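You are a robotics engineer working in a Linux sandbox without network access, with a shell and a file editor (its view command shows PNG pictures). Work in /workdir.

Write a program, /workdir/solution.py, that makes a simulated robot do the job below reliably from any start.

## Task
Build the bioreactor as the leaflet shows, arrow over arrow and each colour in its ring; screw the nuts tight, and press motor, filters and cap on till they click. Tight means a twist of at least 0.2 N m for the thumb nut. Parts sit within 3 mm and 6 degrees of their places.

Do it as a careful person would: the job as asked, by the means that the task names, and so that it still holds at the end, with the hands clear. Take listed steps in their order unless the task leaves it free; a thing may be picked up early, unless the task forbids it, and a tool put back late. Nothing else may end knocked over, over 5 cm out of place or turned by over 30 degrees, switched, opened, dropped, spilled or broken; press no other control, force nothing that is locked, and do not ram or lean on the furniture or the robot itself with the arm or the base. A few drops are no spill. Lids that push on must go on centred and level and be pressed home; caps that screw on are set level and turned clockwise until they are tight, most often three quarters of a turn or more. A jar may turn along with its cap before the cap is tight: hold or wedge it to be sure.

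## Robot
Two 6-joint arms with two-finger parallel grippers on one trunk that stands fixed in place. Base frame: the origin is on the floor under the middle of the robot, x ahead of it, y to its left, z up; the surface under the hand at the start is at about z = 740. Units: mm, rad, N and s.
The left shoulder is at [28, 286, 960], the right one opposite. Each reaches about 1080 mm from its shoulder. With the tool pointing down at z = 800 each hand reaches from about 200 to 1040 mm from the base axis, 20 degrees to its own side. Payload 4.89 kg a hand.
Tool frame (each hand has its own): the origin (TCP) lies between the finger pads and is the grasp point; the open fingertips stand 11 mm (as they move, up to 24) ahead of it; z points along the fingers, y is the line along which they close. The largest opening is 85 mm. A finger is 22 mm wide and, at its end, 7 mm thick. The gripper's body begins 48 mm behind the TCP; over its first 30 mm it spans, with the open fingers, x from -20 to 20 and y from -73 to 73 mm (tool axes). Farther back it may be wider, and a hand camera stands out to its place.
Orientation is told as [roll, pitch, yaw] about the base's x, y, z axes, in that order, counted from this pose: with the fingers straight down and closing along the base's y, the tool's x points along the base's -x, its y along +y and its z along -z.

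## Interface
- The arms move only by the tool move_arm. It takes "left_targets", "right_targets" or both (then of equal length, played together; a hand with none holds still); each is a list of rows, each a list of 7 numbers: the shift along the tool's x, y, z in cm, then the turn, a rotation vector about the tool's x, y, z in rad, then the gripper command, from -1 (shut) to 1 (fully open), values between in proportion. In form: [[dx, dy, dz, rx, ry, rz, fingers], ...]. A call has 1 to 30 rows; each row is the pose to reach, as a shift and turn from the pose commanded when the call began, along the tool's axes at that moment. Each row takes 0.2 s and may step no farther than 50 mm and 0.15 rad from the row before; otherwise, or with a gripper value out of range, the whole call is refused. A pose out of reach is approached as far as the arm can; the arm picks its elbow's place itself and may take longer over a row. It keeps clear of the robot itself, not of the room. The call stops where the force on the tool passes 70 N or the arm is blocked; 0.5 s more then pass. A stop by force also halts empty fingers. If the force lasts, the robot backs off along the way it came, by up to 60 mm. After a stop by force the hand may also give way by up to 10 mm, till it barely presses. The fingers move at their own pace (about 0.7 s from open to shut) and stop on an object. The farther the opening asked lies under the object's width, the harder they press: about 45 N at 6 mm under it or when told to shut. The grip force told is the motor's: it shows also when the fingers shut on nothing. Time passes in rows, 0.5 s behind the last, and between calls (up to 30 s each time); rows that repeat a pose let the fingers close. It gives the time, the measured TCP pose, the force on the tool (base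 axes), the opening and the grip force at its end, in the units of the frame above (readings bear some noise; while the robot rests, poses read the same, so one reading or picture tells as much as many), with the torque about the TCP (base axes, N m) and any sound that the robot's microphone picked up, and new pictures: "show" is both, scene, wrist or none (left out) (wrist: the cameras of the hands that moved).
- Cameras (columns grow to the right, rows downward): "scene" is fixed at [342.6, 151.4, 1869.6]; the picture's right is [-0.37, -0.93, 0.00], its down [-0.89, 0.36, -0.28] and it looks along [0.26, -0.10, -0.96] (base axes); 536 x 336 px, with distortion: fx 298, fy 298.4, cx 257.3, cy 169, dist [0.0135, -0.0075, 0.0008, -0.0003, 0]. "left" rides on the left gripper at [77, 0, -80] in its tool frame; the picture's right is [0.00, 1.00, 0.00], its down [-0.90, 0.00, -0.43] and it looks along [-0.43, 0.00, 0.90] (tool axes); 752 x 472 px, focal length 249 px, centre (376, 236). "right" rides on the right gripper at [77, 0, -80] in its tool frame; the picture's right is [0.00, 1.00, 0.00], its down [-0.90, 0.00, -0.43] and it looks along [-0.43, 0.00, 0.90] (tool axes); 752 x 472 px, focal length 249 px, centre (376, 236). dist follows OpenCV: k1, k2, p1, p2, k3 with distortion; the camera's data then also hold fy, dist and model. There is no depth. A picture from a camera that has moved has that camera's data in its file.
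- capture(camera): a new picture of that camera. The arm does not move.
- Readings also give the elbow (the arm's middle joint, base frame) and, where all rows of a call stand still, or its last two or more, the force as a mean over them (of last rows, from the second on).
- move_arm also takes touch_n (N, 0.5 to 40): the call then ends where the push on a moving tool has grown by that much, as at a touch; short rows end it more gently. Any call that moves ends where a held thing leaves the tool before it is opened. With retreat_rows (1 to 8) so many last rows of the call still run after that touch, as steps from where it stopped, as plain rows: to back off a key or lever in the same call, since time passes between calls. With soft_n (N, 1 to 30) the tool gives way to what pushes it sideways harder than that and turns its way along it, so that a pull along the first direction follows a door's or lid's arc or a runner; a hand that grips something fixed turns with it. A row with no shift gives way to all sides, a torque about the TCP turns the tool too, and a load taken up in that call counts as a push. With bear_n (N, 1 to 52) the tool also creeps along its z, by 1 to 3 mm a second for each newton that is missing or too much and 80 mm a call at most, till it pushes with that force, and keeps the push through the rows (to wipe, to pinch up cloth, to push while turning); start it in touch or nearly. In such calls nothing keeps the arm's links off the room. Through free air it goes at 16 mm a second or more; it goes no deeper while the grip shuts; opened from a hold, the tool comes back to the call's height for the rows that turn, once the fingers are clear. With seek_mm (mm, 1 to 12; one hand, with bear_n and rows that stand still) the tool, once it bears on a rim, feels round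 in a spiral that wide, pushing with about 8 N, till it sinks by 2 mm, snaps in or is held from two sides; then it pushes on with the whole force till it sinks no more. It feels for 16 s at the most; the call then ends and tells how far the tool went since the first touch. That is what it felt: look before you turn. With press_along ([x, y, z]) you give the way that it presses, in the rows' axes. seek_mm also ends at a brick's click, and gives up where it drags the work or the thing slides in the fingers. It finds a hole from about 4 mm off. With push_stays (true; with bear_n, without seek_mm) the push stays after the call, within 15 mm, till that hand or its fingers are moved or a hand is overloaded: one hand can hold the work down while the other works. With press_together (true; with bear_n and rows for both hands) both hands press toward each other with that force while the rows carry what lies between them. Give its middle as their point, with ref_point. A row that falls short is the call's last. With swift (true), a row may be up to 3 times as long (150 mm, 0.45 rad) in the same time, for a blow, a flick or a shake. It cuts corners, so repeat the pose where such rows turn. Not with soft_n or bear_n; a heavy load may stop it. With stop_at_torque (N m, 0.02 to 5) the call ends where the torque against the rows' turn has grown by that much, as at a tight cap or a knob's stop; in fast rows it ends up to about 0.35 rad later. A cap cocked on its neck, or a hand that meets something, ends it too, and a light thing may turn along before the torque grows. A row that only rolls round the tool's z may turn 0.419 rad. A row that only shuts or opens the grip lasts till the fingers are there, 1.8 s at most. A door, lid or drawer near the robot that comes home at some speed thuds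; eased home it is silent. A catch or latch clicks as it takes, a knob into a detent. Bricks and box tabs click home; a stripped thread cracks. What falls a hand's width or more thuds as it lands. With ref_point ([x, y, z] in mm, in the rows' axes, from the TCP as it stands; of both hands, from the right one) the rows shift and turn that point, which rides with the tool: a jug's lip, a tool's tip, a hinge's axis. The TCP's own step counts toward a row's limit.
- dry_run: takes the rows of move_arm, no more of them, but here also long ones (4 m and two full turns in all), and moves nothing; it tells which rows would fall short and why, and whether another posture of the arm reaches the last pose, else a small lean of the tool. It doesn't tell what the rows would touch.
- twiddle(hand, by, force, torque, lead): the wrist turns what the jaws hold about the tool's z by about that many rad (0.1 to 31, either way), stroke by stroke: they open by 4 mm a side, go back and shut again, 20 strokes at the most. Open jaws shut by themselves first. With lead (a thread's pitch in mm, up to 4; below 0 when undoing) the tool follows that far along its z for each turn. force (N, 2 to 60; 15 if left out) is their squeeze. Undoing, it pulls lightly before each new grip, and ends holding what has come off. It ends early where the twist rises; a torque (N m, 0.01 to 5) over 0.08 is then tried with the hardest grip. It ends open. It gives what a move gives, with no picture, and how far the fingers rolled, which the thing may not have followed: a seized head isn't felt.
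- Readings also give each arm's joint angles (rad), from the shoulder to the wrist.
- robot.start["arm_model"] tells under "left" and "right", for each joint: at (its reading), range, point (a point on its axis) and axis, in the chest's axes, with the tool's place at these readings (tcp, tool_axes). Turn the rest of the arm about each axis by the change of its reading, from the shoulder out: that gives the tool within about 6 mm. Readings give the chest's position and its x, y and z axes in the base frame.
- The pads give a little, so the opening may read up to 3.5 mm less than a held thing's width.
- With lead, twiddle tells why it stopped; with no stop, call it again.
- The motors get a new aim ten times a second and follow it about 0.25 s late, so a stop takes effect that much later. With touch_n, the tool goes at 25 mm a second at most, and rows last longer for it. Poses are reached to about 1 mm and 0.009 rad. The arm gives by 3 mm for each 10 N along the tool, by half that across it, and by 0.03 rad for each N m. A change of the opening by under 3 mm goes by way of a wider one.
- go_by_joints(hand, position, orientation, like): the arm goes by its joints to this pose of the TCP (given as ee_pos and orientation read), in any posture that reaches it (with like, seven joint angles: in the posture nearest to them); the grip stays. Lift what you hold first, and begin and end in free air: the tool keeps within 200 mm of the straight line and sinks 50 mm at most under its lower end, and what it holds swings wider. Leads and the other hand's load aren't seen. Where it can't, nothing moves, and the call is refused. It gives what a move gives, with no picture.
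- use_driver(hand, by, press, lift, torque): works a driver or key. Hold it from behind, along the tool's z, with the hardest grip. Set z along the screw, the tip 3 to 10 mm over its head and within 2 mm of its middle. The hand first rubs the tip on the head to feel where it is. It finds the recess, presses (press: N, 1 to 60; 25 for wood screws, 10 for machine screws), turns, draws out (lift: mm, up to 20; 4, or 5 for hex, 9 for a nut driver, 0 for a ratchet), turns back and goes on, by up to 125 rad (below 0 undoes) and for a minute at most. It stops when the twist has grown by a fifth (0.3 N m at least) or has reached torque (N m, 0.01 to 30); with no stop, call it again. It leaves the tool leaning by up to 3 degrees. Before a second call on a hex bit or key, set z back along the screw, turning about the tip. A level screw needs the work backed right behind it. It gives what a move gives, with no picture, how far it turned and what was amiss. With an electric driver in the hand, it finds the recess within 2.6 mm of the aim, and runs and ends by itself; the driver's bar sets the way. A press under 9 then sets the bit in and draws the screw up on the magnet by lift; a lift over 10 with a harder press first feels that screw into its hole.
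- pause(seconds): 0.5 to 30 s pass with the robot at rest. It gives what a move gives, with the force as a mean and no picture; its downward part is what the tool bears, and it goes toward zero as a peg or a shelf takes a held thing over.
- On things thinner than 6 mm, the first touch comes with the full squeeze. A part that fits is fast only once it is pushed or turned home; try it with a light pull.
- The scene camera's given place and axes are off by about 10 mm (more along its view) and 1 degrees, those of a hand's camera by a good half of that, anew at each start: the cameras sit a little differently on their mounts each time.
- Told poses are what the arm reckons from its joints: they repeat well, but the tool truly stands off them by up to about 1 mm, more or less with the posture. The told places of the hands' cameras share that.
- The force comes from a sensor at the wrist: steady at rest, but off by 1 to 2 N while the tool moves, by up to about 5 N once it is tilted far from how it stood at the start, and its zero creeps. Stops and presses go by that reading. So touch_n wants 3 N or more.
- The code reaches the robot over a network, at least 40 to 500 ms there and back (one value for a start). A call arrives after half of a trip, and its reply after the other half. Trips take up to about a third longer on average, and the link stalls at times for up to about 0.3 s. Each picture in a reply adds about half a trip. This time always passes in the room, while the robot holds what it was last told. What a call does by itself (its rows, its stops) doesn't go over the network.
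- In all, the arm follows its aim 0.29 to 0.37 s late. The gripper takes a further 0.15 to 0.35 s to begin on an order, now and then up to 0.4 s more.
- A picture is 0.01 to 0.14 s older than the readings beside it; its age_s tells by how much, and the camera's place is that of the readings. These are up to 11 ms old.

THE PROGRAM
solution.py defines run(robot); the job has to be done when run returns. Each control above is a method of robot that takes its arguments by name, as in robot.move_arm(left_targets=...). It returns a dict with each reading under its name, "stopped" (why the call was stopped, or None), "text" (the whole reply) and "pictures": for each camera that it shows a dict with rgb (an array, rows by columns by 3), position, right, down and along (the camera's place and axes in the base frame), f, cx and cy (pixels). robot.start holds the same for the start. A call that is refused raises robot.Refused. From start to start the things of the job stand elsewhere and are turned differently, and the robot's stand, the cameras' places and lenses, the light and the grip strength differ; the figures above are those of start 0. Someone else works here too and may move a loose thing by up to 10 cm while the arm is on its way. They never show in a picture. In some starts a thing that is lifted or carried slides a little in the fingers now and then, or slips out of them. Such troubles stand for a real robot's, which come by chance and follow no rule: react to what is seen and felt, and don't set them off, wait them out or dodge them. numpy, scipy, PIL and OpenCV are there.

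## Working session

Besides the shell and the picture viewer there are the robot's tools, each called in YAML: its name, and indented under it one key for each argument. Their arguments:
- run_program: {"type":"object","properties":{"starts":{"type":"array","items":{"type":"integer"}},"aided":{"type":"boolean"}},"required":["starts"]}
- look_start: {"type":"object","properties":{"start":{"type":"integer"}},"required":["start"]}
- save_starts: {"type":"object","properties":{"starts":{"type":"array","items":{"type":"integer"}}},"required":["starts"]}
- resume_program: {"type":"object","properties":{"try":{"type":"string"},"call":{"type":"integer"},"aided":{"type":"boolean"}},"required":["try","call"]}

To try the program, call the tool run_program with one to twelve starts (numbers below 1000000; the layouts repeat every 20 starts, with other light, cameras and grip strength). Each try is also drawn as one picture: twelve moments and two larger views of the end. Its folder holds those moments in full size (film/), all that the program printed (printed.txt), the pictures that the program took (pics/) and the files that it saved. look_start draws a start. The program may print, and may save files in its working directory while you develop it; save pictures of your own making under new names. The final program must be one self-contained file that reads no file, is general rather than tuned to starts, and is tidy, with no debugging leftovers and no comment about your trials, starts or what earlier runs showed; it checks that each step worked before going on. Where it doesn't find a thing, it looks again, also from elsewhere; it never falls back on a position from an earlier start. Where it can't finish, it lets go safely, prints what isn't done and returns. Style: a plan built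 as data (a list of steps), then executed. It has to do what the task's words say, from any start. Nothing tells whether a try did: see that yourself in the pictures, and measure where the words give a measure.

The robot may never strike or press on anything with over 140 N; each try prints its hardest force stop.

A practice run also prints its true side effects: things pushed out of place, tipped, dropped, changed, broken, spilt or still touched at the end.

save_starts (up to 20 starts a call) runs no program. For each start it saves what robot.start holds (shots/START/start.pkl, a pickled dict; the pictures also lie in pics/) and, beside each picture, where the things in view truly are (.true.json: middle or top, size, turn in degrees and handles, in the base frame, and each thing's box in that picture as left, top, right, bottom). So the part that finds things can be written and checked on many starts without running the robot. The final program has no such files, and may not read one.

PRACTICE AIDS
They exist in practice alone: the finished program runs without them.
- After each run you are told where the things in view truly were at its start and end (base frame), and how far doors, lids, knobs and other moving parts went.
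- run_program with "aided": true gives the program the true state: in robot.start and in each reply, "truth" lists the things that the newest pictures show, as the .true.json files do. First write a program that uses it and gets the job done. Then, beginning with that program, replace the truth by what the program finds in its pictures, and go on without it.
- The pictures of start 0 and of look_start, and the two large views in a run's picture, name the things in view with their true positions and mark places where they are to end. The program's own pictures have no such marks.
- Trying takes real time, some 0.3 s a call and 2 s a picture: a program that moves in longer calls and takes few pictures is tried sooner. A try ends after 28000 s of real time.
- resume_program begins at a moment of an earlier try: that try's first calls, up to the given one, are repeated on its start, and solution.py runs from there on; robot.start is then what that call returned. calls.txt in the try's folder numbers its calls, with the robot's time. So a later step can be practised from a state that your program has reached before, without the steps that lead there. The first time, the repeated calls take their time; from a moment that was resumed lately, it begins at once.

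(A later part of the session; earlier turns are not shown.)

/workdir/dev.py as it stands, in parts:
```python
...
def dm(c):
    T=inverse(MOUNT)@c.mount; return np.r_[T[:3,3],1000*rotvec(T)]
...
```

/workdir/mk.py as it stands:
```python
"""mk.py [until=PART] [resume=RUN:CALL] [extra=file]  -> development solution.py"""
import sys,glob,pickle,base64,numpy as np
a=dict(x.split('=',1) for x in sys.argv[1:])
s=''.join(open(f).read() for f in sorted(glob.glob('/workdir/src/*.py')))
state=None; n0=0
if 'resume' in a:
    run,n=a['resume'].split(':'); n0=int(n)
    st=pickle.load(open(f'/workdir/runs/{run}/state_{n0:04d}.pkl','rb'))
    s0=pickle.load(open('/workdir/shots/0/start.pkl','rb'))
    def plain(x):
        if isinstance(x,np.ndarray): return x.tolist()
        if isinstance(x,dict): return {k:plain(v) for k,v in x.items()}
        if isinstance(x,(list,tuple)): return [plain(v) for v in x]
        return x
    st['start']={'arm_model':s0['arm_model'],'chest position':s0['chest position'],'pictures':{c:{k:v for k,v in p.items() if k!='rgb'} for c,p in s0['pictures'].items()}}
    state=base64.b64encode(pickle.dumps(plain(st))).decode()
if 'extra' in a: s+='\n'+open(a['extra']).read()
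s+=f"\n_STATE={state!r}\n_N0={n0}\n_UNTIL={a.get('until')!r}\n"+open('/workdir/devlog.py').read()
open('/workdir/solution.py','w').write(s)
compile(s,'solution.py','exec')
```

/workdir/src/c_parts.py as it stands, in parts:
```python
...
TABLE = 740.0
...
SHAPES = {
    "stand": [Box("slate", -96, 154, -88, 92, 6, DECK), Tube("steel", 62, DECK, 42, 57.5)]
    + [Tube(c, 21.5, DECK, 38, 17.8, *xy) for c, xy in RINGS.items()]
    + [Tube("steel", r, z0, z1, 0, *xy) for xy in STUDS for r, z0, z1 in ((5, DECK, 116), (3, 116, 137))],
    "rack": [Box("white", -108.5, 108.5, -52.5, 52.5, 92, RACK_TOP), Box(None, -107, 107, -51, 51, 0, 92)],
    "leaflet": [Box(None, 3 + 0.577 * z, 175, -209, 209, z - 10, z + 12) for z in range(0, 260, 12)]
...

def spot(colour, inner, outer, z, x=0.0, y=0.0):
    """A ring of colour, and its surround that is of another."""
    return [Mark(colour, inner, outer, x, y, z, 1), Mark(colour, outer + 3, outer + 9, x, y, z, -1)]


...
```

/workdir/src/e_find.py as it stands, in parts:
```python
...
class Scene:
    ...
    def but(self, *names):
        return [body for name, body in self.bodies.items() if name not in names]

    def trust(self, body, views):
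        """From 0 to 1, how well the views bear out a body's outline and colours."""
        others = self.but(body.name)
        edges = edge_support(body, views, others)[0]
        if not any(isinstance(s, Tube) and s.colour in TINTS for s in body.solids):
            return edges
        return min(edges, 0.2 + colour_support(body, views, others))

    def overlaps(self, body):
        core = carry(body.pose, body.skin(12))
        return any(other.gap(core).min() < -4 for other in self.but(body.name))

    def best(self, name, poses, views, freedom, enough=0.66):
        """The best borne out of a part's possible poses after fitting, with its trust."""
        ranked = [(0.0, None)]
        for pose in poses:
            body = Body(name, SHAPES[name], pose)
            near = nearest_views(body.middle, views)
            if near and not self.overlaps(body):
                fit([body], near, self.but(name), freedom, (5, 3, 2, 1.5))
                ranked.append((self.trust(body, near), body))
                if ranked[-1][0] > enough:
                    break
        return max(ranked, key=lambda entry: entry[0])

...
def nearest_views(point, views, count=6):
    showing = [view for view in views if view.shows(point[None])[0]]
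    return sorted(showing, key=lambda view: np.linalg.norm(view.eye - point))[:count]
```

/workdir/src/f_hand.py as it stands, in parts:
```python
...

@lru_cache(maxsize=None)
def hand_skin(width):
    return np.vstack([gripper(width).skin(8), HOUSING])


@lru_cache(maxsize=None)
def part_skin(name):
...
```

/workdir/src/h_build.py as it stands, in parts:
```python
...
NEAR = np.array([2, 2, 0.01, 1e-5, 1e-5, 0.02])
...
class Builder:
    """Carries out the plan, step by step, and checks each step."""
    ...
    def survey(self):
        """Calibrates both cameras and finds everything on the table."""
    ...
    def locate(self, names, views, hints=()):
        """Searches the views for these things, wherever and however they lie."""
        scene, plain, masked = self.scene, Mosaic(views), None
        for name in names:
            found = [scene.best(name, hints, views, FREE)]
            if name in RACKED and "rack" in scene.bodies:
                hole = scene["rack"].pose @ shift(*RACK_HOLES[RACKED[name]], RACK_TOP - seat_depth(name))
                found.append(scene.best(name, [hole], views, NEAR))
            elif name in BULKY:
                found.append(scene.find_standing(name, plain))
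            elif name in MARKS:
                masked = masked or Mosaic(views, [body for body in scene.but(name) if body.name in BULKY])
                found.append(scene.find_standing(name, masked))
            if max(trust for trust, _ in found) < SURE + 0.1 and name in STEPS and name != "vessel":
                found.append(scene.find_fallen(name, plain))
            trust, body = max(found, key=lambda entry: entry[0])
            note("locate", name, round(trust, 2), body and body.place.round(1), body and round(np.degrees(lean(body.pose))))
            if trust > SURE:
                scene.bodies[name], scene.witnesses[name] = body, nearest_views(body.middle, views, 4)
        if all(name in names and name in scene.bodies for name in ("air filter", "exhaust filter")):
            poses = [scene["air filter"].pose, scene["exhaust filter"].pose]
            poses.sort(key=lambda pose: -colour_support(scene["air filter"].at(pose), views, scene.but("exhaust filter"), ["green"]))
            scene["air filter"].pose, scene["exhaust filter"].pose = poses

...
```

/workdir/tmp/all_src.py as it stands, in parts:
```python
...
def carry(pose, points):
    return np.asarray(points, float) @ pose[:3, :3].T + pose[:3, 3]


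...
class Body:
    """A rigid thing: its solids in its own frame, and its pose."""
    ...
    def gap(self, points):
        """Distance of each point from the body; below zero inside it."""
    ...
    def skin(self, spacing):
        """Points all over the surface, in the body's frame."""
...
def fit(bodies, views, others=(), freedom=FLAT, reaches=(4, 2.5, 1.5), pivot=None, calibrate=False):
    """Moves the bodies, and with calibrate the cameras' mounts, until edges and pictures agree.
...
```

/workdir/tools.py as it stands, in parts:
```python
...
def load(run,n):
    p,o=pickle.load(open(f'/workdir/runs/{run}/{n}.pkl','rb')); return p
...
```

```bash
cd /workdir && cat >> dev.py <<'EOF'
def replies(run):
    out=[]
    with open(f'/workdir/runs/{run}/replies.pkl','rb') as f:
        while True:
            try: n,name,k,o=pickle.load(f)
            except EOFError: break
            for p in o['pictures'].values(): p['rgb']=cv2.imdecode(p['rgb'],1)
            out.append((n,name,k,o))
    return out
class Replay:
    """Fake robot that plays back a run's replies."""
    Refused=ValueError
    def __init__(s,run):
        s.R=replies(run); s.start=s.R[0][3]; s.i=0
    def __getattr__(s,name):
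        def call(**k):
            s.i+=1; return s.R[s.i][3]
        return call
EOF
cat tmp/t7.py | head -60; cat tmp/t1.py
```

```text
exec(open('/workdir/tmp/t1.py').read())
def ld(n):
    V,cams=survey(n)
    for h,m in pickle.load(open(f'tmp/mount{n}.pkl','rb')).items(): cams[h].mount=m
    S=Scene(); S.bodies={k:Body(k,SHAPES[k],p) for k,p in pickle.load(open(f'tmp/scene{n}.pkl','rb')).items()}
    return V,S
if __name__=='__main__' and len(sys.argv)==1:
  V,S=ld(8)
  ims=[draw(V[k],[S['leaflet'],S['motor']],s=0.8,box=(0,0,752,472)) for k in (0,1,4,5,7,8)]
  V,S=ld(4); b=S['stirrer']; print(show(b),[q for q in truth(4) if 'stirr' in q['name']])
  ims+=[draw(v,[b],s=-370) for v in nearest_views(b.middle,V)[:3]]
  V,S=ld(5); b=S['yellow bottle']
  ims+=[draw(v,[b],s=-370) for v in nearest_views(b.middle,V)[:3]]
  TL.mont(ims,3,'tmp/m.png')
exec(open('/workdir/dev.py').read())
import time,json
def survey(n,run='006'):
    S=pickle.load(open(f'/workdir/runs/{run}_start{n}/survey.pkl','rb'))
    cams={h:Camera(p,hand_pose(o,h)) for h,p,o in S[:2]}
    return [mk(p,cams[h],o=o,h=h) for h,p,o in S],cams
def truth(n):
    return json.load(open(glob.glob(f'/workdir/shots/{n}/pics/*scene.true.json')[0]))['things']
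```

```bash
cd /workdir && python3 - <<'EOF'
import re
p='src/e_find.py'; s=open(p).read()
s=s.replace('''    def overlaps(self, body):
        core = carry(body.pose, body.skin(12))
        return any(other.gap(core).min() < -4 for other in self.but(body.name))

    def best(self, name, poses, views, freedom, enough=0.66):
        """The best borne out of a part's possible poses after fitting, with its trust."""
        ranked = [(0.0, None)]
        for pose in poses:
            body = Body(name, SHAPES[name], pose)
            near = nearest_views(body.middle, views)
            if near and not self.overlaps(body):
                fit([body], near, self.but(name), freedom, (5, 3, 2, 1.5))
                ranked.append((self.trust(body, near), body))
                if ranked[-1][0] > enough:
                    break
''','''    def impossible(self, body, slack):
        """Whether a body would reach into the table or another thing by more than slack."""
        core = carry(body.pose, part_skin(body.name))
        if body.name != "leaflet" and core[:, 2].min() < TABLE - 2 * slack:
            return True
        return any(other.gap(core).min() < -slack for other in self.but(body.name))

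    def best(self, name, poses, views, freedom, enough=0.66, slack=4):
        """The best borne out of a part's possible poses after fitting, with its trust."""
        ranked = [(0.0, None)]
        for pose in poses:
            body = Body(name, SHAPES[name], pose)
            near = nearest_views(body.middle, views)
            if near and not self.impossible(body, 2 * slack):
                fit([body], near, self.but(name), freedom, (5, 3, 2, 1.5))
                ranked.append((0.0 if self.impossible(body, slack) else self.trust(body, near), body))
                if ranked[-1][0] > enough:
                    break
''')
open(p,'w').write(s)
p='src/f_hand.py'; s=open(p).read()
s=s.replace('''@lru_cache(maxsize=None)
def part_skin(name):
    return Body(name, SHAPES[name]).skin(12)


''','')
open(p,'w').write(s)
p='src/c_parts.py'; s=open(p).read()
s=s.replace('''def spot(colour, inner''','''@lru_cache(maxsize=None)
def part_skin(name):
    return Body(name, SHAPES[name]).skin(12)


def spot(colour, inner''')
open(p,'w').write(s)
p='src/h_build.py'; s=open(p).read()
s=s.replace("scene.best(name, [hole], views, NEAR))","scene.best(name, [hole], views, NEAR, slack=np.inf))")
open(p,'w').write(s)
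EOF
cat > tmp/r1.py <<'EOF'
exec(open('/workdir/dev.py').read())
import time
t=time.time()
B=Builder(Replay(sys.argv[1])); B.survey()
print(time.time()-t)
for h in B.hands: print(h.name,dm(h.camera),h.camera.grey)
EOF
python3 tmp/r1.py 009_start0
```

```text
locate stand 0.79 [678.4 -49.9 740. ] 0
locate rack 0.7 [ 786.2 -313.8  740. ] 0
locate leaflet 0.61 [894.4 144.5 740. ] 0
locate head plate 0.78 [759.2 351.8 740. ] 0
locate strip 0.78 [ 635.1 -314.9  740. ] 0
locate vessel 0.85 [558.7 380.  740. ] 0
locate gasket 0.93 [582.5 165.1 740. ] 0
locate stirrer 0.74 [ 497.8 -300.6  740. ] 0
locate temperature probe 0.74 [ 762.2 -339.8  768. ] 0
locate oxygen probe 0.58 [ 761.1 -289.8  768. ] 0
locate acidity probe 0.68 [ 760.3 -239.9  768. ] 0
locate condenser 0.57 [ 810.2 -333.7  832. ] 0
locate sampling pipe 0.56 [ 811.2 -388.8  776. ] 0
locate sparger 0.47 [ 763.3 -389.6  764. ] 0
locate green bottle 0.73 [ 695.5 -541.6  740. ] 0
locate yellow bottle 0.79 [ 661.3 -438.4  740. ] 0
locate blue bottle 0.85 [ 532.  -232.4  740. ] 0
locate motor 0.79 [743.3 108.3 740. ] 0
locate nut 1 0.89 [473.4 235.9 740. ] 0
locate nut 2 0.94 [508.1  10.4 740. ] 0
locate nut 3 0.91 [488.8 -86.4 740. ] 0
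locate cap 0.69 [ 973.1 -275.5  740. ] 0
locate exhaust filter 0.8 [ 641. -193.  740.] 0
locate air filter 0.77 [ 572.8 -343.5  740. ] 0
16.913381576538086
right [-2.47  1.16 -3.14  4.17  5.42  4.93] [154.46 144.63 121.9 ]
left [ 0.96 -2.63  5.75 -9.94  5.55 -7.17] [163.25 148.39 123.31]
```

```bash
cd /workdir && python3 - <<'EOF'
p='src/h_build.py'; s=open(p).read()
s=s.replace("found.append(scene.best(name, [hole], views, NEAR, slack=np.inf))","trust, body = scene.best(name, [hole], views, NEAR, slack=np.inf)\n                found.append((trust + 0.15, body))")
open(p,'w').write(s)
EOF
python3 mk.py
```

```text
(no output)
```

run_program:
  starts: [0]

```text
start 0: the program ran to its end; ended at 219 s after 68 calls; force stops 0; side effects: none; picture: runs/010_start0/film.png
truly, at the start (base frame, mm): bioreactor stand middle [707.0, -42.0, 809.0], turned 12.0 degrees; base bottle middle [532.0, -232.0, 776.0], turned 20.0 degrees; antifoam bottle middle [661.0, -438.0, 776.0], turned 104.0 degrees; glucose bottle middle [696.0, -542.0, 776.0], turned 49.0 degrees; culture vessel middle [558.0, 380.0, 785.0], turned 147.0 degrees; vessel gasket middle [582.0, 165.0, 746.0], turned -102.0 degrees; head plate middle [759.0, 352.0, 753.0], turned -86.0 degrees; acidity probe middle [760.0, -240.0, 827.0], turned -89.0 degrees; oxygen probe middle [761.0, -290.0, 827.0], turned -89.0 degrees; temperature probe middle [762.0, -340.0, 827.0], turned -89.0 degrees; gas sparger middle [763.0, -390.0, 820.0], turned -89.0 degrees; sampling pipe middle [811.0, -389.0, 826.0], turned -89.0 degrees; exhaust condenser middle [810.0, -334.0, 869.0], turned -89.0 degrees; stirrer shaft middle [498.0, -301.0, 804.0], turned 167.0 degrees; thumb nut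 middle [473.0, 236.0, 748.0], turned 176.0 degrees; thumb nut middle [488.0, -86.0, 748.0], turned -98.0 degrees
truly, at the end (base frame, mm): bioreactor stand middle [707.0, -42.0, 809.0], turned 12.0 degrees; base bottle middle [811.0, -70.0, 800.0], turned -62.0 degrees; antifoam bottle middle [801.0, -23.0, 800.0], turned 149.0 degrees; glucose bottle middle [791.0, 24.0, 800.0], turned 159.0 degrees; culture vessel middle [678.0, -51.0, 809.0], turned 101.0 degrees; vessel gasket middle [678.0, -51.0, 852.0], turned -120.0 degrees; head plate middle [745.0, 280.0, 753.0], turned -70.0 degrees; acidity probe middle [760.0, -240.0, 827.0], turned -89.0 degrees; oxygen probe middle [761.0, -290.0, 827.0], turned -89.0 degrees; temperature probe middle [762.0, -340.0, 827.0], turned -89.0 degrees; gas sparger middle [763.0, -390.0, 820.0], turned -89.0 degrees; sampling pipe middle [811.0, -389.0, 826.0], turned -89.0 degrees; exhaust condenser middle [810.0, -334.0, 869.0], turned -89.0 degrees; stirrer shaft middle [498.0, -301.0, 804.0], turned 167.0 degrees; thumb nut middle [473.0, 236.0, 748.0], turned 176.0 degrees; thumb nut middle [488.0, -86.0, 748.0], turned -98.0 degrees
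Not done: the head plate slipped out of the fingers
```

```bash
cd /workdir && cut -c1-250 runs/010_start0/calls.log | tail -n +38 | sed 's/ T=\[[^]]*\]//'
```

```text
   >> STATE 13 yellow bottle cpu 17 wall 59
   >> step yellow bottle right 0.6 pitch 0
#14 l  n=7 [6.46,9.31,-1.84,0.01,0,0.01,1.0] -> t=59.7 p=[440.3,559.9,1060.5] o=[-0.002,0.005,0.169] F=[0.0,0.4,0.6] w=85.3 g=0.0
#15 r show=wrist n=15 [-19.66,15.86,18.97,0,0,0.04,-0.15] -> t=63.5 p=[661.2,-438.1,870.1] o=[-0.002,-0.003,-0.213] F=[0.1,-0.1,0.3] w=36.5 g=0.1
   >>   refit yellow bottle 0.79 [-0.02 -0.12  0.  ] -0.3129
#16 r show=wrist touch_n=5 n=10 [0.01,-0.03,4.49,0,0,0.14,-0.15] -> t=66.3 p=[661.2,-437.9,825.1] o=[-0.002,0.0,-0.344] F=[0.2,0.0,0.7] w=36.5 g=0.0
   >>   refit yellow bottle 0.6 [-0.39 -0.02  0.  ] -0.355
#17 r  n=1 [0,0,0,0,0,0,-1.0] -> t=67.9 p=[661.2,-437.9,825.3] o=[0.0,0.0,-0.353] F=[0.3,-0.3,1.0] w=24.8 g=45.1
#18 r  n=3 [0,0,-2.5,0,0,0,-1.0] -> t=69.2 p=[660.8,-438.0,849.7] o=[-0.002,0.0,-0.353] F=[0.2,-0.6,-0.9] w=24.8 g=44.6
#19 r show=wrist n=23 [1.12,43.78,-3.03,0,0,-0.79,-1.0] -> t=74.8 p=[800.1,-22.8,881.0] o=[0.004,-0.004,0.44] F=[0.3,-0.2,-0.3] w=24.8 g=45.1
   >>   in hand 0.62 [ 0.88 -0.19 -0.43] [ 0.004 -0.013 -0.   ]
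   >>   refit stand 0.7 [-0.62  0.45 -0.  ] -0.0005
#20 r show=wrist n=3 [-0.19,-0.05,1.13,0,0.02,0,-1.0] -> t=76.3 p=[802.2,-22.6,869.6] o=[0.0,0.016,0.44] F=[0.1,-0.2,-0.5] w=24.8 g=45.1
   >>   in hand 0.64 [ 0.4   0.05 -0.58] [ 0.    -0.003  0.   ]
   >>   refit stand 0.7 [ 0.13 -0.01 -0.  ] -0.0004
#21 r touch_n=5 n=16 [-0.09,0.01,2.48,0,0,0,-1.0] -> t=80.3 p=[802.3,-22.6,849.4] o=[0.0,0.015,0.431] F=[0.0,-0.3,0.6] w=24.8 g=44.9 STOP=stopped in row 16 (right hand): the force on the tool changed by as much as was asked
   >>   lowered [-0.33 -0.36  1.33]
#22 r  n=1 [0,0,0,0,0,0,-0.29] -> t=81.6 p=[802.3,-22.7,849.4] o=[0.0,0.015,0.431] F=[0.0,-0.5,0.1] w=29.7 g=0.1
#23 r show=wrist n=6 [0.08,0,-5.5,0,0,0,-0.29] -> t=83.5 p=[802.5,-22.7,904.8] o=[0.0,0.014,0.431] F=[0.1,-0.4,-0.4] w=29.7 g=0.1
   >>   refit stand 0.74 [-0.02 -0.08 -0.  ] 0.0001
   >>   refit yellow bottle 0.79 [ 0.11 -0.27  0.  ] -0.0
   >> STATE 23 green bottle cpu 18 wall 98
   >> step green bottle right 1.2 pitch 0
#24 r show=wrist n=21 [31.34,-42.68,3.95,-0.01,-0.01,0.79,-0.15] -> t=89.3 p=[696.1,-541.4,868.4] o=[0.002,0.004,-0.356] F=[0.0,-0.4,0.6] w=36.5 g=0.0
   >>   refit green bottle 0.62 [ 0.23 -0.08  0.  ] -0.4517
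#25 r show=wrist touch_n=5 n=9 [0,-0.05,4.32,0,0,0.1,-0.15] -> t=91.9 p=[696.1,-541.4,824.7] o=[0.002,-0.002,-0.459] F=[0.3,-0.3,0.4] w=36.5 g=0.1
   >>   refit green bottle 0.6 [ 0.22  0.37 -0.  ] -0.4795
#26 r  n=1 [0,0,0,0,0,0,-1.0] -> t=93.5 p=[696.1,-541.4,824.7] o=[0.002,-0.002,-0.459] F=[0.4,-0.2,0.7] w=24.8 g=45.1
#27 r  n=3 [0,0,-2.5,0,0,0,-1.0] -> t=94.8 p=[696.3,-541.6,849.7] o=[0.002,-0.002,-0.459] F=[0.4,-0.5,-0.8] w=24.8 g=45.1
#28 r show=wrist n=27 [16.56,54.92,-2.82,0,0,-1.92,-1.0] -> t=101.2 p=[790.3,24.5,877.5] o=[0.003,-0.002,1.459] F=[-0.2,-0.4,-0.1] w=24.8 g=45.0
   >>   in hand 0.7 [ 0.01 -0.06  0.03] [ 0.003  0.003 -0.   ]
   >>   refit stand 0.67 [ 0.07  0.18 -0.  ] 0.0018
#29 r show=wrist n=2 [0,-0.07,0.78,0,0,0,-1.0] -> t=102.5 p=[791.2,24.0,870.6] o=[0.005,-0.002,1.468] F=[0.1,-0.2,-0.2] w=24.8 g=44.8
   >>   in hand 0.71 [-0.    0.07 -0.01] [-0.003  0.005  0.   ]
   >>   refit stand 0.69 [-0.24 -0.08  0.  ] -0.0009
#30 r touch_n=5 n=17 [-0.01,0.03,2.6,0,-0.01,0.01,-1.0] -> t=106.7 p=[790.5,24.2,848.5] o=[0.002,-0.009,1.459] F=[0.2,-0.4,0.5] w=24.8 g=45.1 STOP=stopped in row 17 (right hand): the force on the tool changed by as much as was aske
   >>   lowered [-0.32  0.02 -0.22]
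#31 r  n=1 [0,0,0,0,0,0,-0.29] -> t=108.5 p=[790.6,24.2,848.6] o=[0.002,-0.01,1.459] F=[0.2,-0.4,0.3] w=30.5 g=0.1
#32 r show=wrist n=6 [-0.05,0.01,-5.5,0,0,0,-0.29] -> t=110.4 p=[790.4,24.3,903.8] o=[0.002,-0.01,1.459] F=[0.1,0.1,-0.5] w=30.5 g=0.1
   >>   refit stand 0.71 [ 0.03 -0.   -0.  ] 0.0003
   >>   refit green bottle 0.78 [0.38 0.28 0.  ] -0.0
   >> STATE 32 blue bottle cpu 19 wall 130
   >> step blue bottle right 1.1 pitch 0
#33 r show=wrist n=16 [28.43,22.83,3.17,0.01,0.01,0.92,-0.15] -> t=115.3 p=[531.9,-233.3,870.2] o=[0.0,0.002,0.541] F=[0.1,-0.2,0.2] w=36.5 g=0.1
   >>   refit blue bottle 0.74 [-0.53  0.11  0.  ] 0.591
#34 r show=wrist touch_n=5 n=10 [0,0.11,4.5,0,0,-0.06,-0.15] -> t=118.1 p=[531.8,-232.0,825.0] o=[0.0,0.001,0.601] F=[-0.1,-0.2,0.5] w=36.5 g=0.0
   >>   refit blue bottle 0.64 [-0.73  0.19 -0.  ] 0.571
#35 r  n=1 [0,0,0,0,0,0,-1.0] -> t=119.7 p=[531.7,-231.9,825.2] o=[0.002,0.002,0.607] F=[0.3,-0.3,0.6] w=24.8 g=45.1
#36 r  n=3 [0,0,-2.5,0,0,0,-1.0] -> t=121.0 p=[531.4,-232.1,850.2] o=[0.0,0.002,0.607] F=[0.3,-0.4,-1.3] w=24.8 g=45.7
#37 r show=wrist n=23 [-32.23,-2.7,-2.94,0,0,1.43,-1.0] -> t=126.6 p=[812.2,-71.2,879.4] o=[0.003,0.002,-0.819] F=[0.5,-0.6,-0.2] w=24.8 g=44.5
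   >>   in hand 0.56 [-0.22  0.03  0.22] [-0.002 -0.003  0.   ]
   >>   refit stand 0.63 [ 0.06 -0.31 -0.  ] -0.0011
#38 r show=wrist n=2 [0.08,-0.02,0.92,0,0,0,-1.0] -> t=127.9 p=[811.8,-71.2,870.1] o=[0.003,0.002,-0.819] F=[0.1,-0.3,0.0] w=24.8 g=44.9
   >>   in hand 0.59 [-0.08  0.01  0.13] [-0.002  0.001 -0.   ]
   >>   refit stand 0.65 [-0.03  0.09 -0.  ] 0.0001
#39 r touch_n=5 n=16 [0.07,0.01,2.48,0.01,0,0,-1.0] -> t=131.9 p=[811.8,-69.8,849.2] o=[-0.009,0.007,-0.818] F=[-0.1,-0.5,1.0] w=24.8 g=45.0 STOP=stopped in row 16 (right hand): the force on the tool changed by as much as was aske
   >>   lowered [ 0.41  0.7  -0.15]
#40 r  n=1 [0,0,0,0,0,0,-0.29] -> t=133.7 p=[811.9,-69.9,849.2] o=[-0.009,0.007,-0.818] F=[0.3,-0.7,0.5] w=30.5 g=0.1
#41 r show=wrist n=6 [0.04,-0.05,-5.5,0,0,0,-0.29] -> t=135.6 p=[810.9,-70.0,904.3] o=[-0.009,0.007,-0.818] F=[0.5,0.1,-0.3] w=30.5 g=0.1
   >>   refit stand 0.64 [-0.05 -0.08 -0.  ] 0.0017
   >>   refit blue bottle 0.74 [-0.6   0.51  0.  ] 0.0
   >> STATE 41 vessel cpu 21 wall 160
   >> step vessel left 0.4 pitch 0
#42 r  n=23 [-10.29,-60.71,-15.1,-0.01,-0.01,-0.64,1.0] -> t=142.2 p=[436.7,-558.0,1059.0] o=[0.002,0.0,-0.182] F=[0.2,0.0,-0.1] w=85.3 g=0.1
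#43 l show=wrist n=12 [-8.3,-14.03,17.32,0,-0.01,-0.08,-0.48] -> t=145.4 p=[545.1,435.4,886.9] o=[0.002,0.0,0.25] F=[-0.3,0.1,0.3] w=21.6 g=0.0
   >>   refit vessel 0.7 [-0.26  0.4   0.  ] 0.4053
#44 l show=wrist touch_n=5 n=11 [0.36,0,4.78,0,0,-0.05,-0.48] -> t=148.4 p=[541.4,434.5,839.2] o=[0.002,0.0,0.3] F=[-0.4,-0.3,-0.1] w=21.6 g=0.1
   >>   refit vessel 0.65 [-0.85  0.48  0.  ] 0.4009
#45 l  n=1 [0,0,0,0,0,0,-1.0] -> t=149.8 p=[541.6,434.5,839.1] o=[-0.005,-0.002,0.302] F=[-1.0,-0.3,0.0] w=11.1 g=44.9
#46 l  n=3 [0,-0.01,-2.5,0,0,0,-1.0] -> t=151.1 p=[541.0,434.6,864.5] o=[0.004,0.0,0.302] F=[0.2,0.1,-3.6] w=11.1 g=45.1
#47 l show=wrist n=23 [-2.68,-46.28,-3.45,0,0,0.79,-1.0] -> t=156.6 p=[705.7,1.4,899.4] o=[0.0,-0.009,-0.482] F=[0.2,0.3,-3.2] w=11.1 g=45.0
   >>   in hand 0.39 [-0.1   0.35 -0.05] [ 0.004 -0.001 -0.   ]
   >>   refit stand 0.58 [ 0.89 -0.25 -0.  ] -0.001
#48 l show=wrist n=3 [0.01,-0.16,1.13,-0.01,0.01,0,-1.0] -> t=158.0 p=[705.4,-0.8,888.1] o=[0.002,0.005,-0.482] F=[-0.2,0.5,-4.1] w=11.1 g=44.5
   >>   in hand 0.47 [-0.07  0.16  0.33] [ 0.004 -0.002 -0.   ]
   >>   refit stand 0.53 [ 0.4 -0.2 -0. ] 0.0002
#49 l touch_n=5 n=17 [0.02,0.02,2.88,-0.01,0,0,-1.0] -> t=160.3 p=[704.7,-0.3,881.0] o=[0.01,0.007,-0.489] F=[-0.5,-1.0,-2.9] w=11.1 g=44.6 STOP=stopped in row 8 (left hand): the force on the tool changed by as much as was asked
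   >>   lowered [-0.49  0.11 17.54]
#50 l bear_n=8 press_along=[-0.01 -0.01  1.  ] seek_mm=3 n=1 [0,0,0,0,0,0,-1.0] -> t=165.3 p=[705.6,-1.2,863.0] o=[-0.045,-0.011,-0.492] F=[-0.4,-0.6,-1.9] w=11.1 g=44.4 STOP=stopped in row 1 (left hand): it sank and bears again, 
   >>   sought [ 0.41 -0.79 -0.46]
#51 l  n=1 [0,0,0,0,0,0,-0.62] -> t=166.7 p=[705.7,-1.2,863.1] o=[-0.045,-0.011,-0.492] F=[-0.9,-0.5,-0.7] w=15.7 g=0.1
#52 l show=wrist n=6 [-0.06,-0.25,-5.49,0,0,0,-0.62] -> t=168.6 p=[705.5,-1.4,917.8] o=[-0.045,-0.011,-0.492] F=[-0.6,-0.1,-1.3] w=15.7 g=0.0
   >>   refit stand 0.6 [-0.18 -0.04 -0.  ] -0.0005
   >>   refit vessel 0.72 [-0.08 -0.7   0.  ] -0.0
   >> STATE 52 gasket cpu 23 wall 201
   >> step gasket right 6.6 pitch 0
#53 l  n=23 [49.76,36.24,-16.42,-0.05,0,-0.67,1.0] -> t=175.5 p=[438.6,558.5,1060.8] o=[0.002,-0.002,0.178] F=[-0.2,-0.3,-0.8] w=85.3 g=0.1
#54 r show=wrist n=26 [-4.8,69.59,25.13,0,0,-0.71,-0.36] -> t=181.5 p=[610.8,118.3,808.4] o=[-0.005,-0.002,0.529] F=[0.0,-0.6,0.2] w=26.7 g=0.0
   >>   refit gasket 0.75 [-0.88  0.33 -0.  ] 0.5318
#55 r show=wrist touch_n=5 n=8 [0.1,0.12,3.68,-0.01,0,-0.01,-0.36] -> t=183.9 p=[608.9,118.5,771.5] o=[0.002,0.003,0.529] F=[0.1,-0.2,0.5] w=26.7 g=0.1
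   >>   refit gasket 0.7 [-1.02 -0.01 -0.  ] 0.5252
#56 r  n=1 [0,0,0,0,0,0,-1.0] -> t=185.5 p=[608.9,118.5,771.5] o=[0.002,0.003,0.537] F=[0.0,-0.4,0.6] w=15.7 g=45.0
#57 r  n=3 [0.01,0,-2.5,0,0,0,-1.0] -> t=186.8 p=[608.3,118.4,796.7] o=[0.002,0.003,0.537] F=[0.3,-0.1,-0.6] w=15.7 g=45.2
#58 r show=wrist n=16 [4.38,-23.31,-10.51,0,0,0.32,-1.0] -> t=190.9 p=[690.5,-105.1,900.8] o=[0.005,0.0,0.211] F=[0.3,-0.2,0.1] w=15.7 g=44.7
   >>   in hand 0.72 [-0.12 -0.53  0.15] [-0.001 -0.003  0.   ]
   >>   refit stand 0.51 [-0.59  0.5  -0.  ] -0.0003
   >>   refit vessel 0.69 [-0.08 -0.46  0.  ] -0.0
#59 r show=wrist n=2 [0.08,0.15,0.82,0,0.01,0,-1.0] -> t=192.1 p=[689.1,-103.6,892.9] o=[-0.004,0.005,0.211] F=[0.1,-0.4,0.4] w=15.7 g=44.3
   >>   in hand 0.72 [ 0.03 -0.14 -0.11] [-0.     0.002 -0.   ]
   >>   refit stand 0.52 [-0.19  0.07 -0.  ] 0.0003
   >>   refit vessel 0.73 [0.06 0.02 0.  ] -0.0
#60 r touch_n=5 n=14 [-0.03,0.01,1.96,0,0,0,-1.0] -> t=195.7 p=[689.5,-103.1,877.7] o=[0.003,0.007,0.211] F=[0.6,-0.4,1.1] w=15.7 g=45.0 STOP=stopped in row 14 (right hand): the force on the tool changed by as much as was asked
   >>   lowered [0.23 0.45 1.16]
#61 r  n=1 [0,0,0,0,0,0,-0.51] -> t=197.0 p=[689.5,-103.2,877.7] o=[0.003,0.007,0.211] F=[0.3,-0.5,0.6] w=20.5 g=0.1
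#62 r show=wrist n=6 [0.04,0.02,-5.5,0,0,0,-0.51] -> t=198.9 p=[689.7,-103.2,932.3] o=[0.003,0.007,0.211] F=[0.0,-0.6,-0.2] w=20.5 g=0.1
   >>   refit stand 0.64 [ 0.24  0.08 -0.  ] -0.0006
   >>   refit vessel 0.0 [0. 0. 0.] 0.0
   >>   refit gasket 0.7 [0.3  0.91 0.  ] 0.0016
   >> STATE 62 head plate cpu 25 wall 234
   >> step head plate left 1.1 pitch 0
#63 r  n=20 [34.07,-39.4,-12.65,0,-0.01,0.39,1.0] -> t=204.2 p=[440.4,-560.4,1060.6] o=[0.002,0.002,-0.171] F=[0.2,-0.2,0.0] w=85.3 g=0.0
#64 l show=wrist n=19 [-27.87,-26.07,24.13,0,0,0.64,0.32] -> t=208.8 p=[760.2,352.5,819.7] o=[0.0,0.0,-0.455] F=[-0.3,-0.4,0.0] w=55.9 g=0.1
   >>   refit head plate 0.59 [-0.12  0.27 -0.  ] 1.0488
#65 l show=wrist touch_n=5 n=10 [0.06,-0.08,4.37,0,0,0,0.32] -> t=211.6 p=[758.4,352.2,775.2] o=[0.0,0.0,-0.464] F=[-1.1,-0.5,0.6] w=55.9 g=0.0
   >>   refit head plate 0.51 [-0.61  0.46 -0.  ] 1.0492
#66 l  n=1 [0,0,0,0,0,0,-1.0] -> t=213.7 p=[758.3,352.2,775.4] o=[0.0,0.0,-0.464] F=[-1.2,0.5,0.3] w=44.0 g=44.5
#67 l  n=3 [0,0,-2.5,0,0,0,-1.0] -> t=215.0 p=[758.9,352.0,801.3] o=[0.0,0.0,-0.464] F=[-0.6,-0.8,-4.7] w=44.0 g=44.2
#68 l show=wrist n=22 [-10.77,-39.57,-12.69,0,0,-1.72,-1.0] -> t=218.7 p=[720.5,158.9,945.5] o=[0.005,0.003,0.372] F=[0.5,1.4,-0.9] w=0.0 g=23.6 STOP=stopped in row 15 (left hand): the held thing left the tool ['heard: thud']
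   >> END wall 254
```

View /workdir/runs/010_start0/film.png

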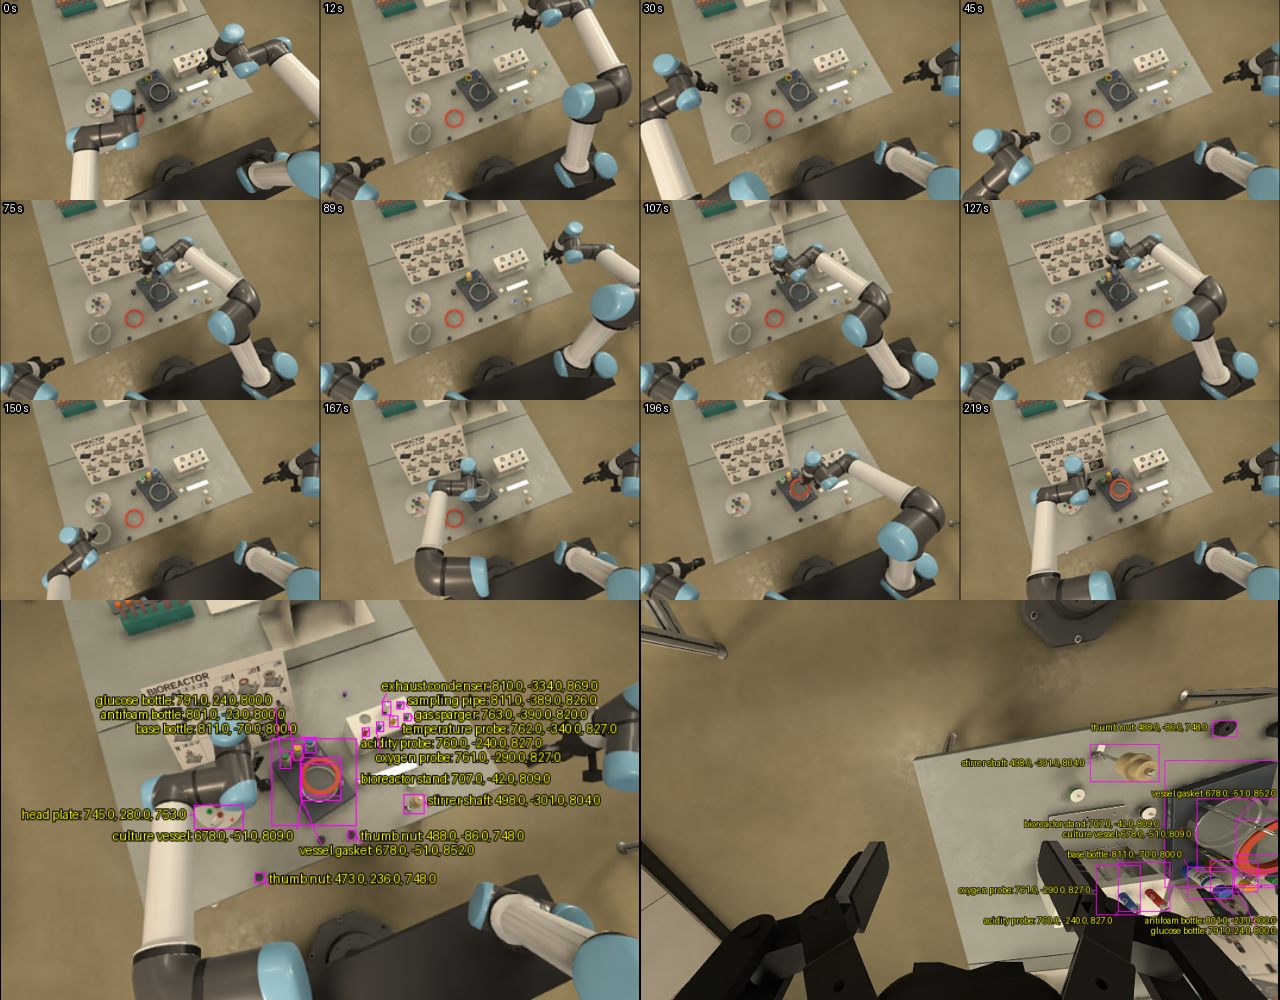

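```bash
cd /workdir && ls runs/010_start0 runs/010_start0/film && tail -8 runs/010_start0/calls.txt | cut -c1-300; python3 - <<'EOF'
exec(open('/workdir/dev.py').read())
R=replies('010_start0')
print(R[-1][3]['text'])
print(R[50][3]['text'])
EOF
```

```text
runs/010_start0:
calls.log
calls.txt
film
film.png
pics
printed.txt
replies.pkl
solution.py
state_0013.pkl
state_0023.pkl
state_0032.pkl
state_0041.pkl
state_0052.pkl
state_0062.pkl

runs/010_start0/film:
00_0s.png
01_12s.png
02_30s.png
03_45s.png
04_75s.png
05_89s.png
06_107s.png
07_127s.png
08_150s.png
09_167s.png
10_196s.png
11_219s.png
61 197.0 s move_arm
62 198.9 s move_arm
63 204.2 s move_arm
64 208.8 s move_arm
65 211.6 s move_arm
66 213.7 s move_arm
67 215.0 s move_arm
68 218.7 s move_arm
time: 218.7
left_ee_pos: [720.5, 158.9, 945.5]
left_orientation: [0.005, 0.003, 0.372]
left_force: [0.5, 1.4, -0.9]
left_torque: [-0.15, 0.05, -0.01]
left_gripper_width: 0.0
left_grip_force: 23.6
left_joint angles: [0.188, 0.567, 0.0, 1.34, 1.904, 1.574, 0.562]
left_elbow: [282.9, 370.1, 1318.1]
right_ee_pos: [440.5, -559.2, 1061.5]
right_orientation: [0.0, 0.002, -0.171]
right_force: [0.3, 0.5, 0.3]
right_torque: [-0.01, 0.02, 0.0]
right_gripper_width: 85.3
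right_grip_force: 0.1
right_joint angles: [-0.691, -0.244, 0.0, 1.993, 1.747, 1.569, -0.52]
right_elbow: [-14.9, -349.1, 1372.1]
left joints allow a turn about the tool's z of: [3.491, -2.443]
chest position: [0.4, 1.0, 960.0]
chest axes: [[1.0, -0.0007, -0.0005], [0.0007, 1.0, -0.0014], [0.0005, 0.0014, 1.0]]
heard: thud
stopped in row 15 (left hand): the held thing left the tool; the commanded pose is now the measured one
time: 165.3
left_ee_pos: [705.6, -1.2, 863.0]
left_orientation: [-0.045, -0.011, -0.492]
left_force: [-0.4, -0.6, -1.9]
left_mean force: [-0.25, 0.23, 1.74]
left_torque: [0.05, 0.01, -0.05]
left_gripper_width: 11.1
left_grip_force: 44.4
left_joint angles: [0.389, 0.775, 0.0, 1.213, 1.993, 1.524, -0.105]
left_elbow: [333.0, 301.1, 1262.9]
right_ee_pos: [436.9, -557.9, 1059.1]
right_orientation: [0.0, 0.0, -0.182]
right_force: [0.2, -0.7, -0.3]
right_mean force: [0.26, -0.56, 0.18]
right_torque: [0.11, 0.03, 0.01]
right_gripper_width: 85.3
right_grip_force: 0.0
right_joint angles: [-0.691, -0.255, 0.0, 2.005, 1.751, 1.571, -0.51]
right_elbow: [-17.9, -346.0, 1371.1]
left joints allow a turn about the tool's z of: [2.967, -3.142]
the left tool went since the first touch: [0.6, -1.0, -17.8]
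chest position: [0.1, 0.1, 960.1]
chest axes: [[1.0, 0.0, 0.0], [0.0, 1.0, 0.0], [0.0, 0.0, 1.0]]
stopped in row 1 (left hand): it sank and bears again, or is held from two sides; the commanded pose is now the measured one
```

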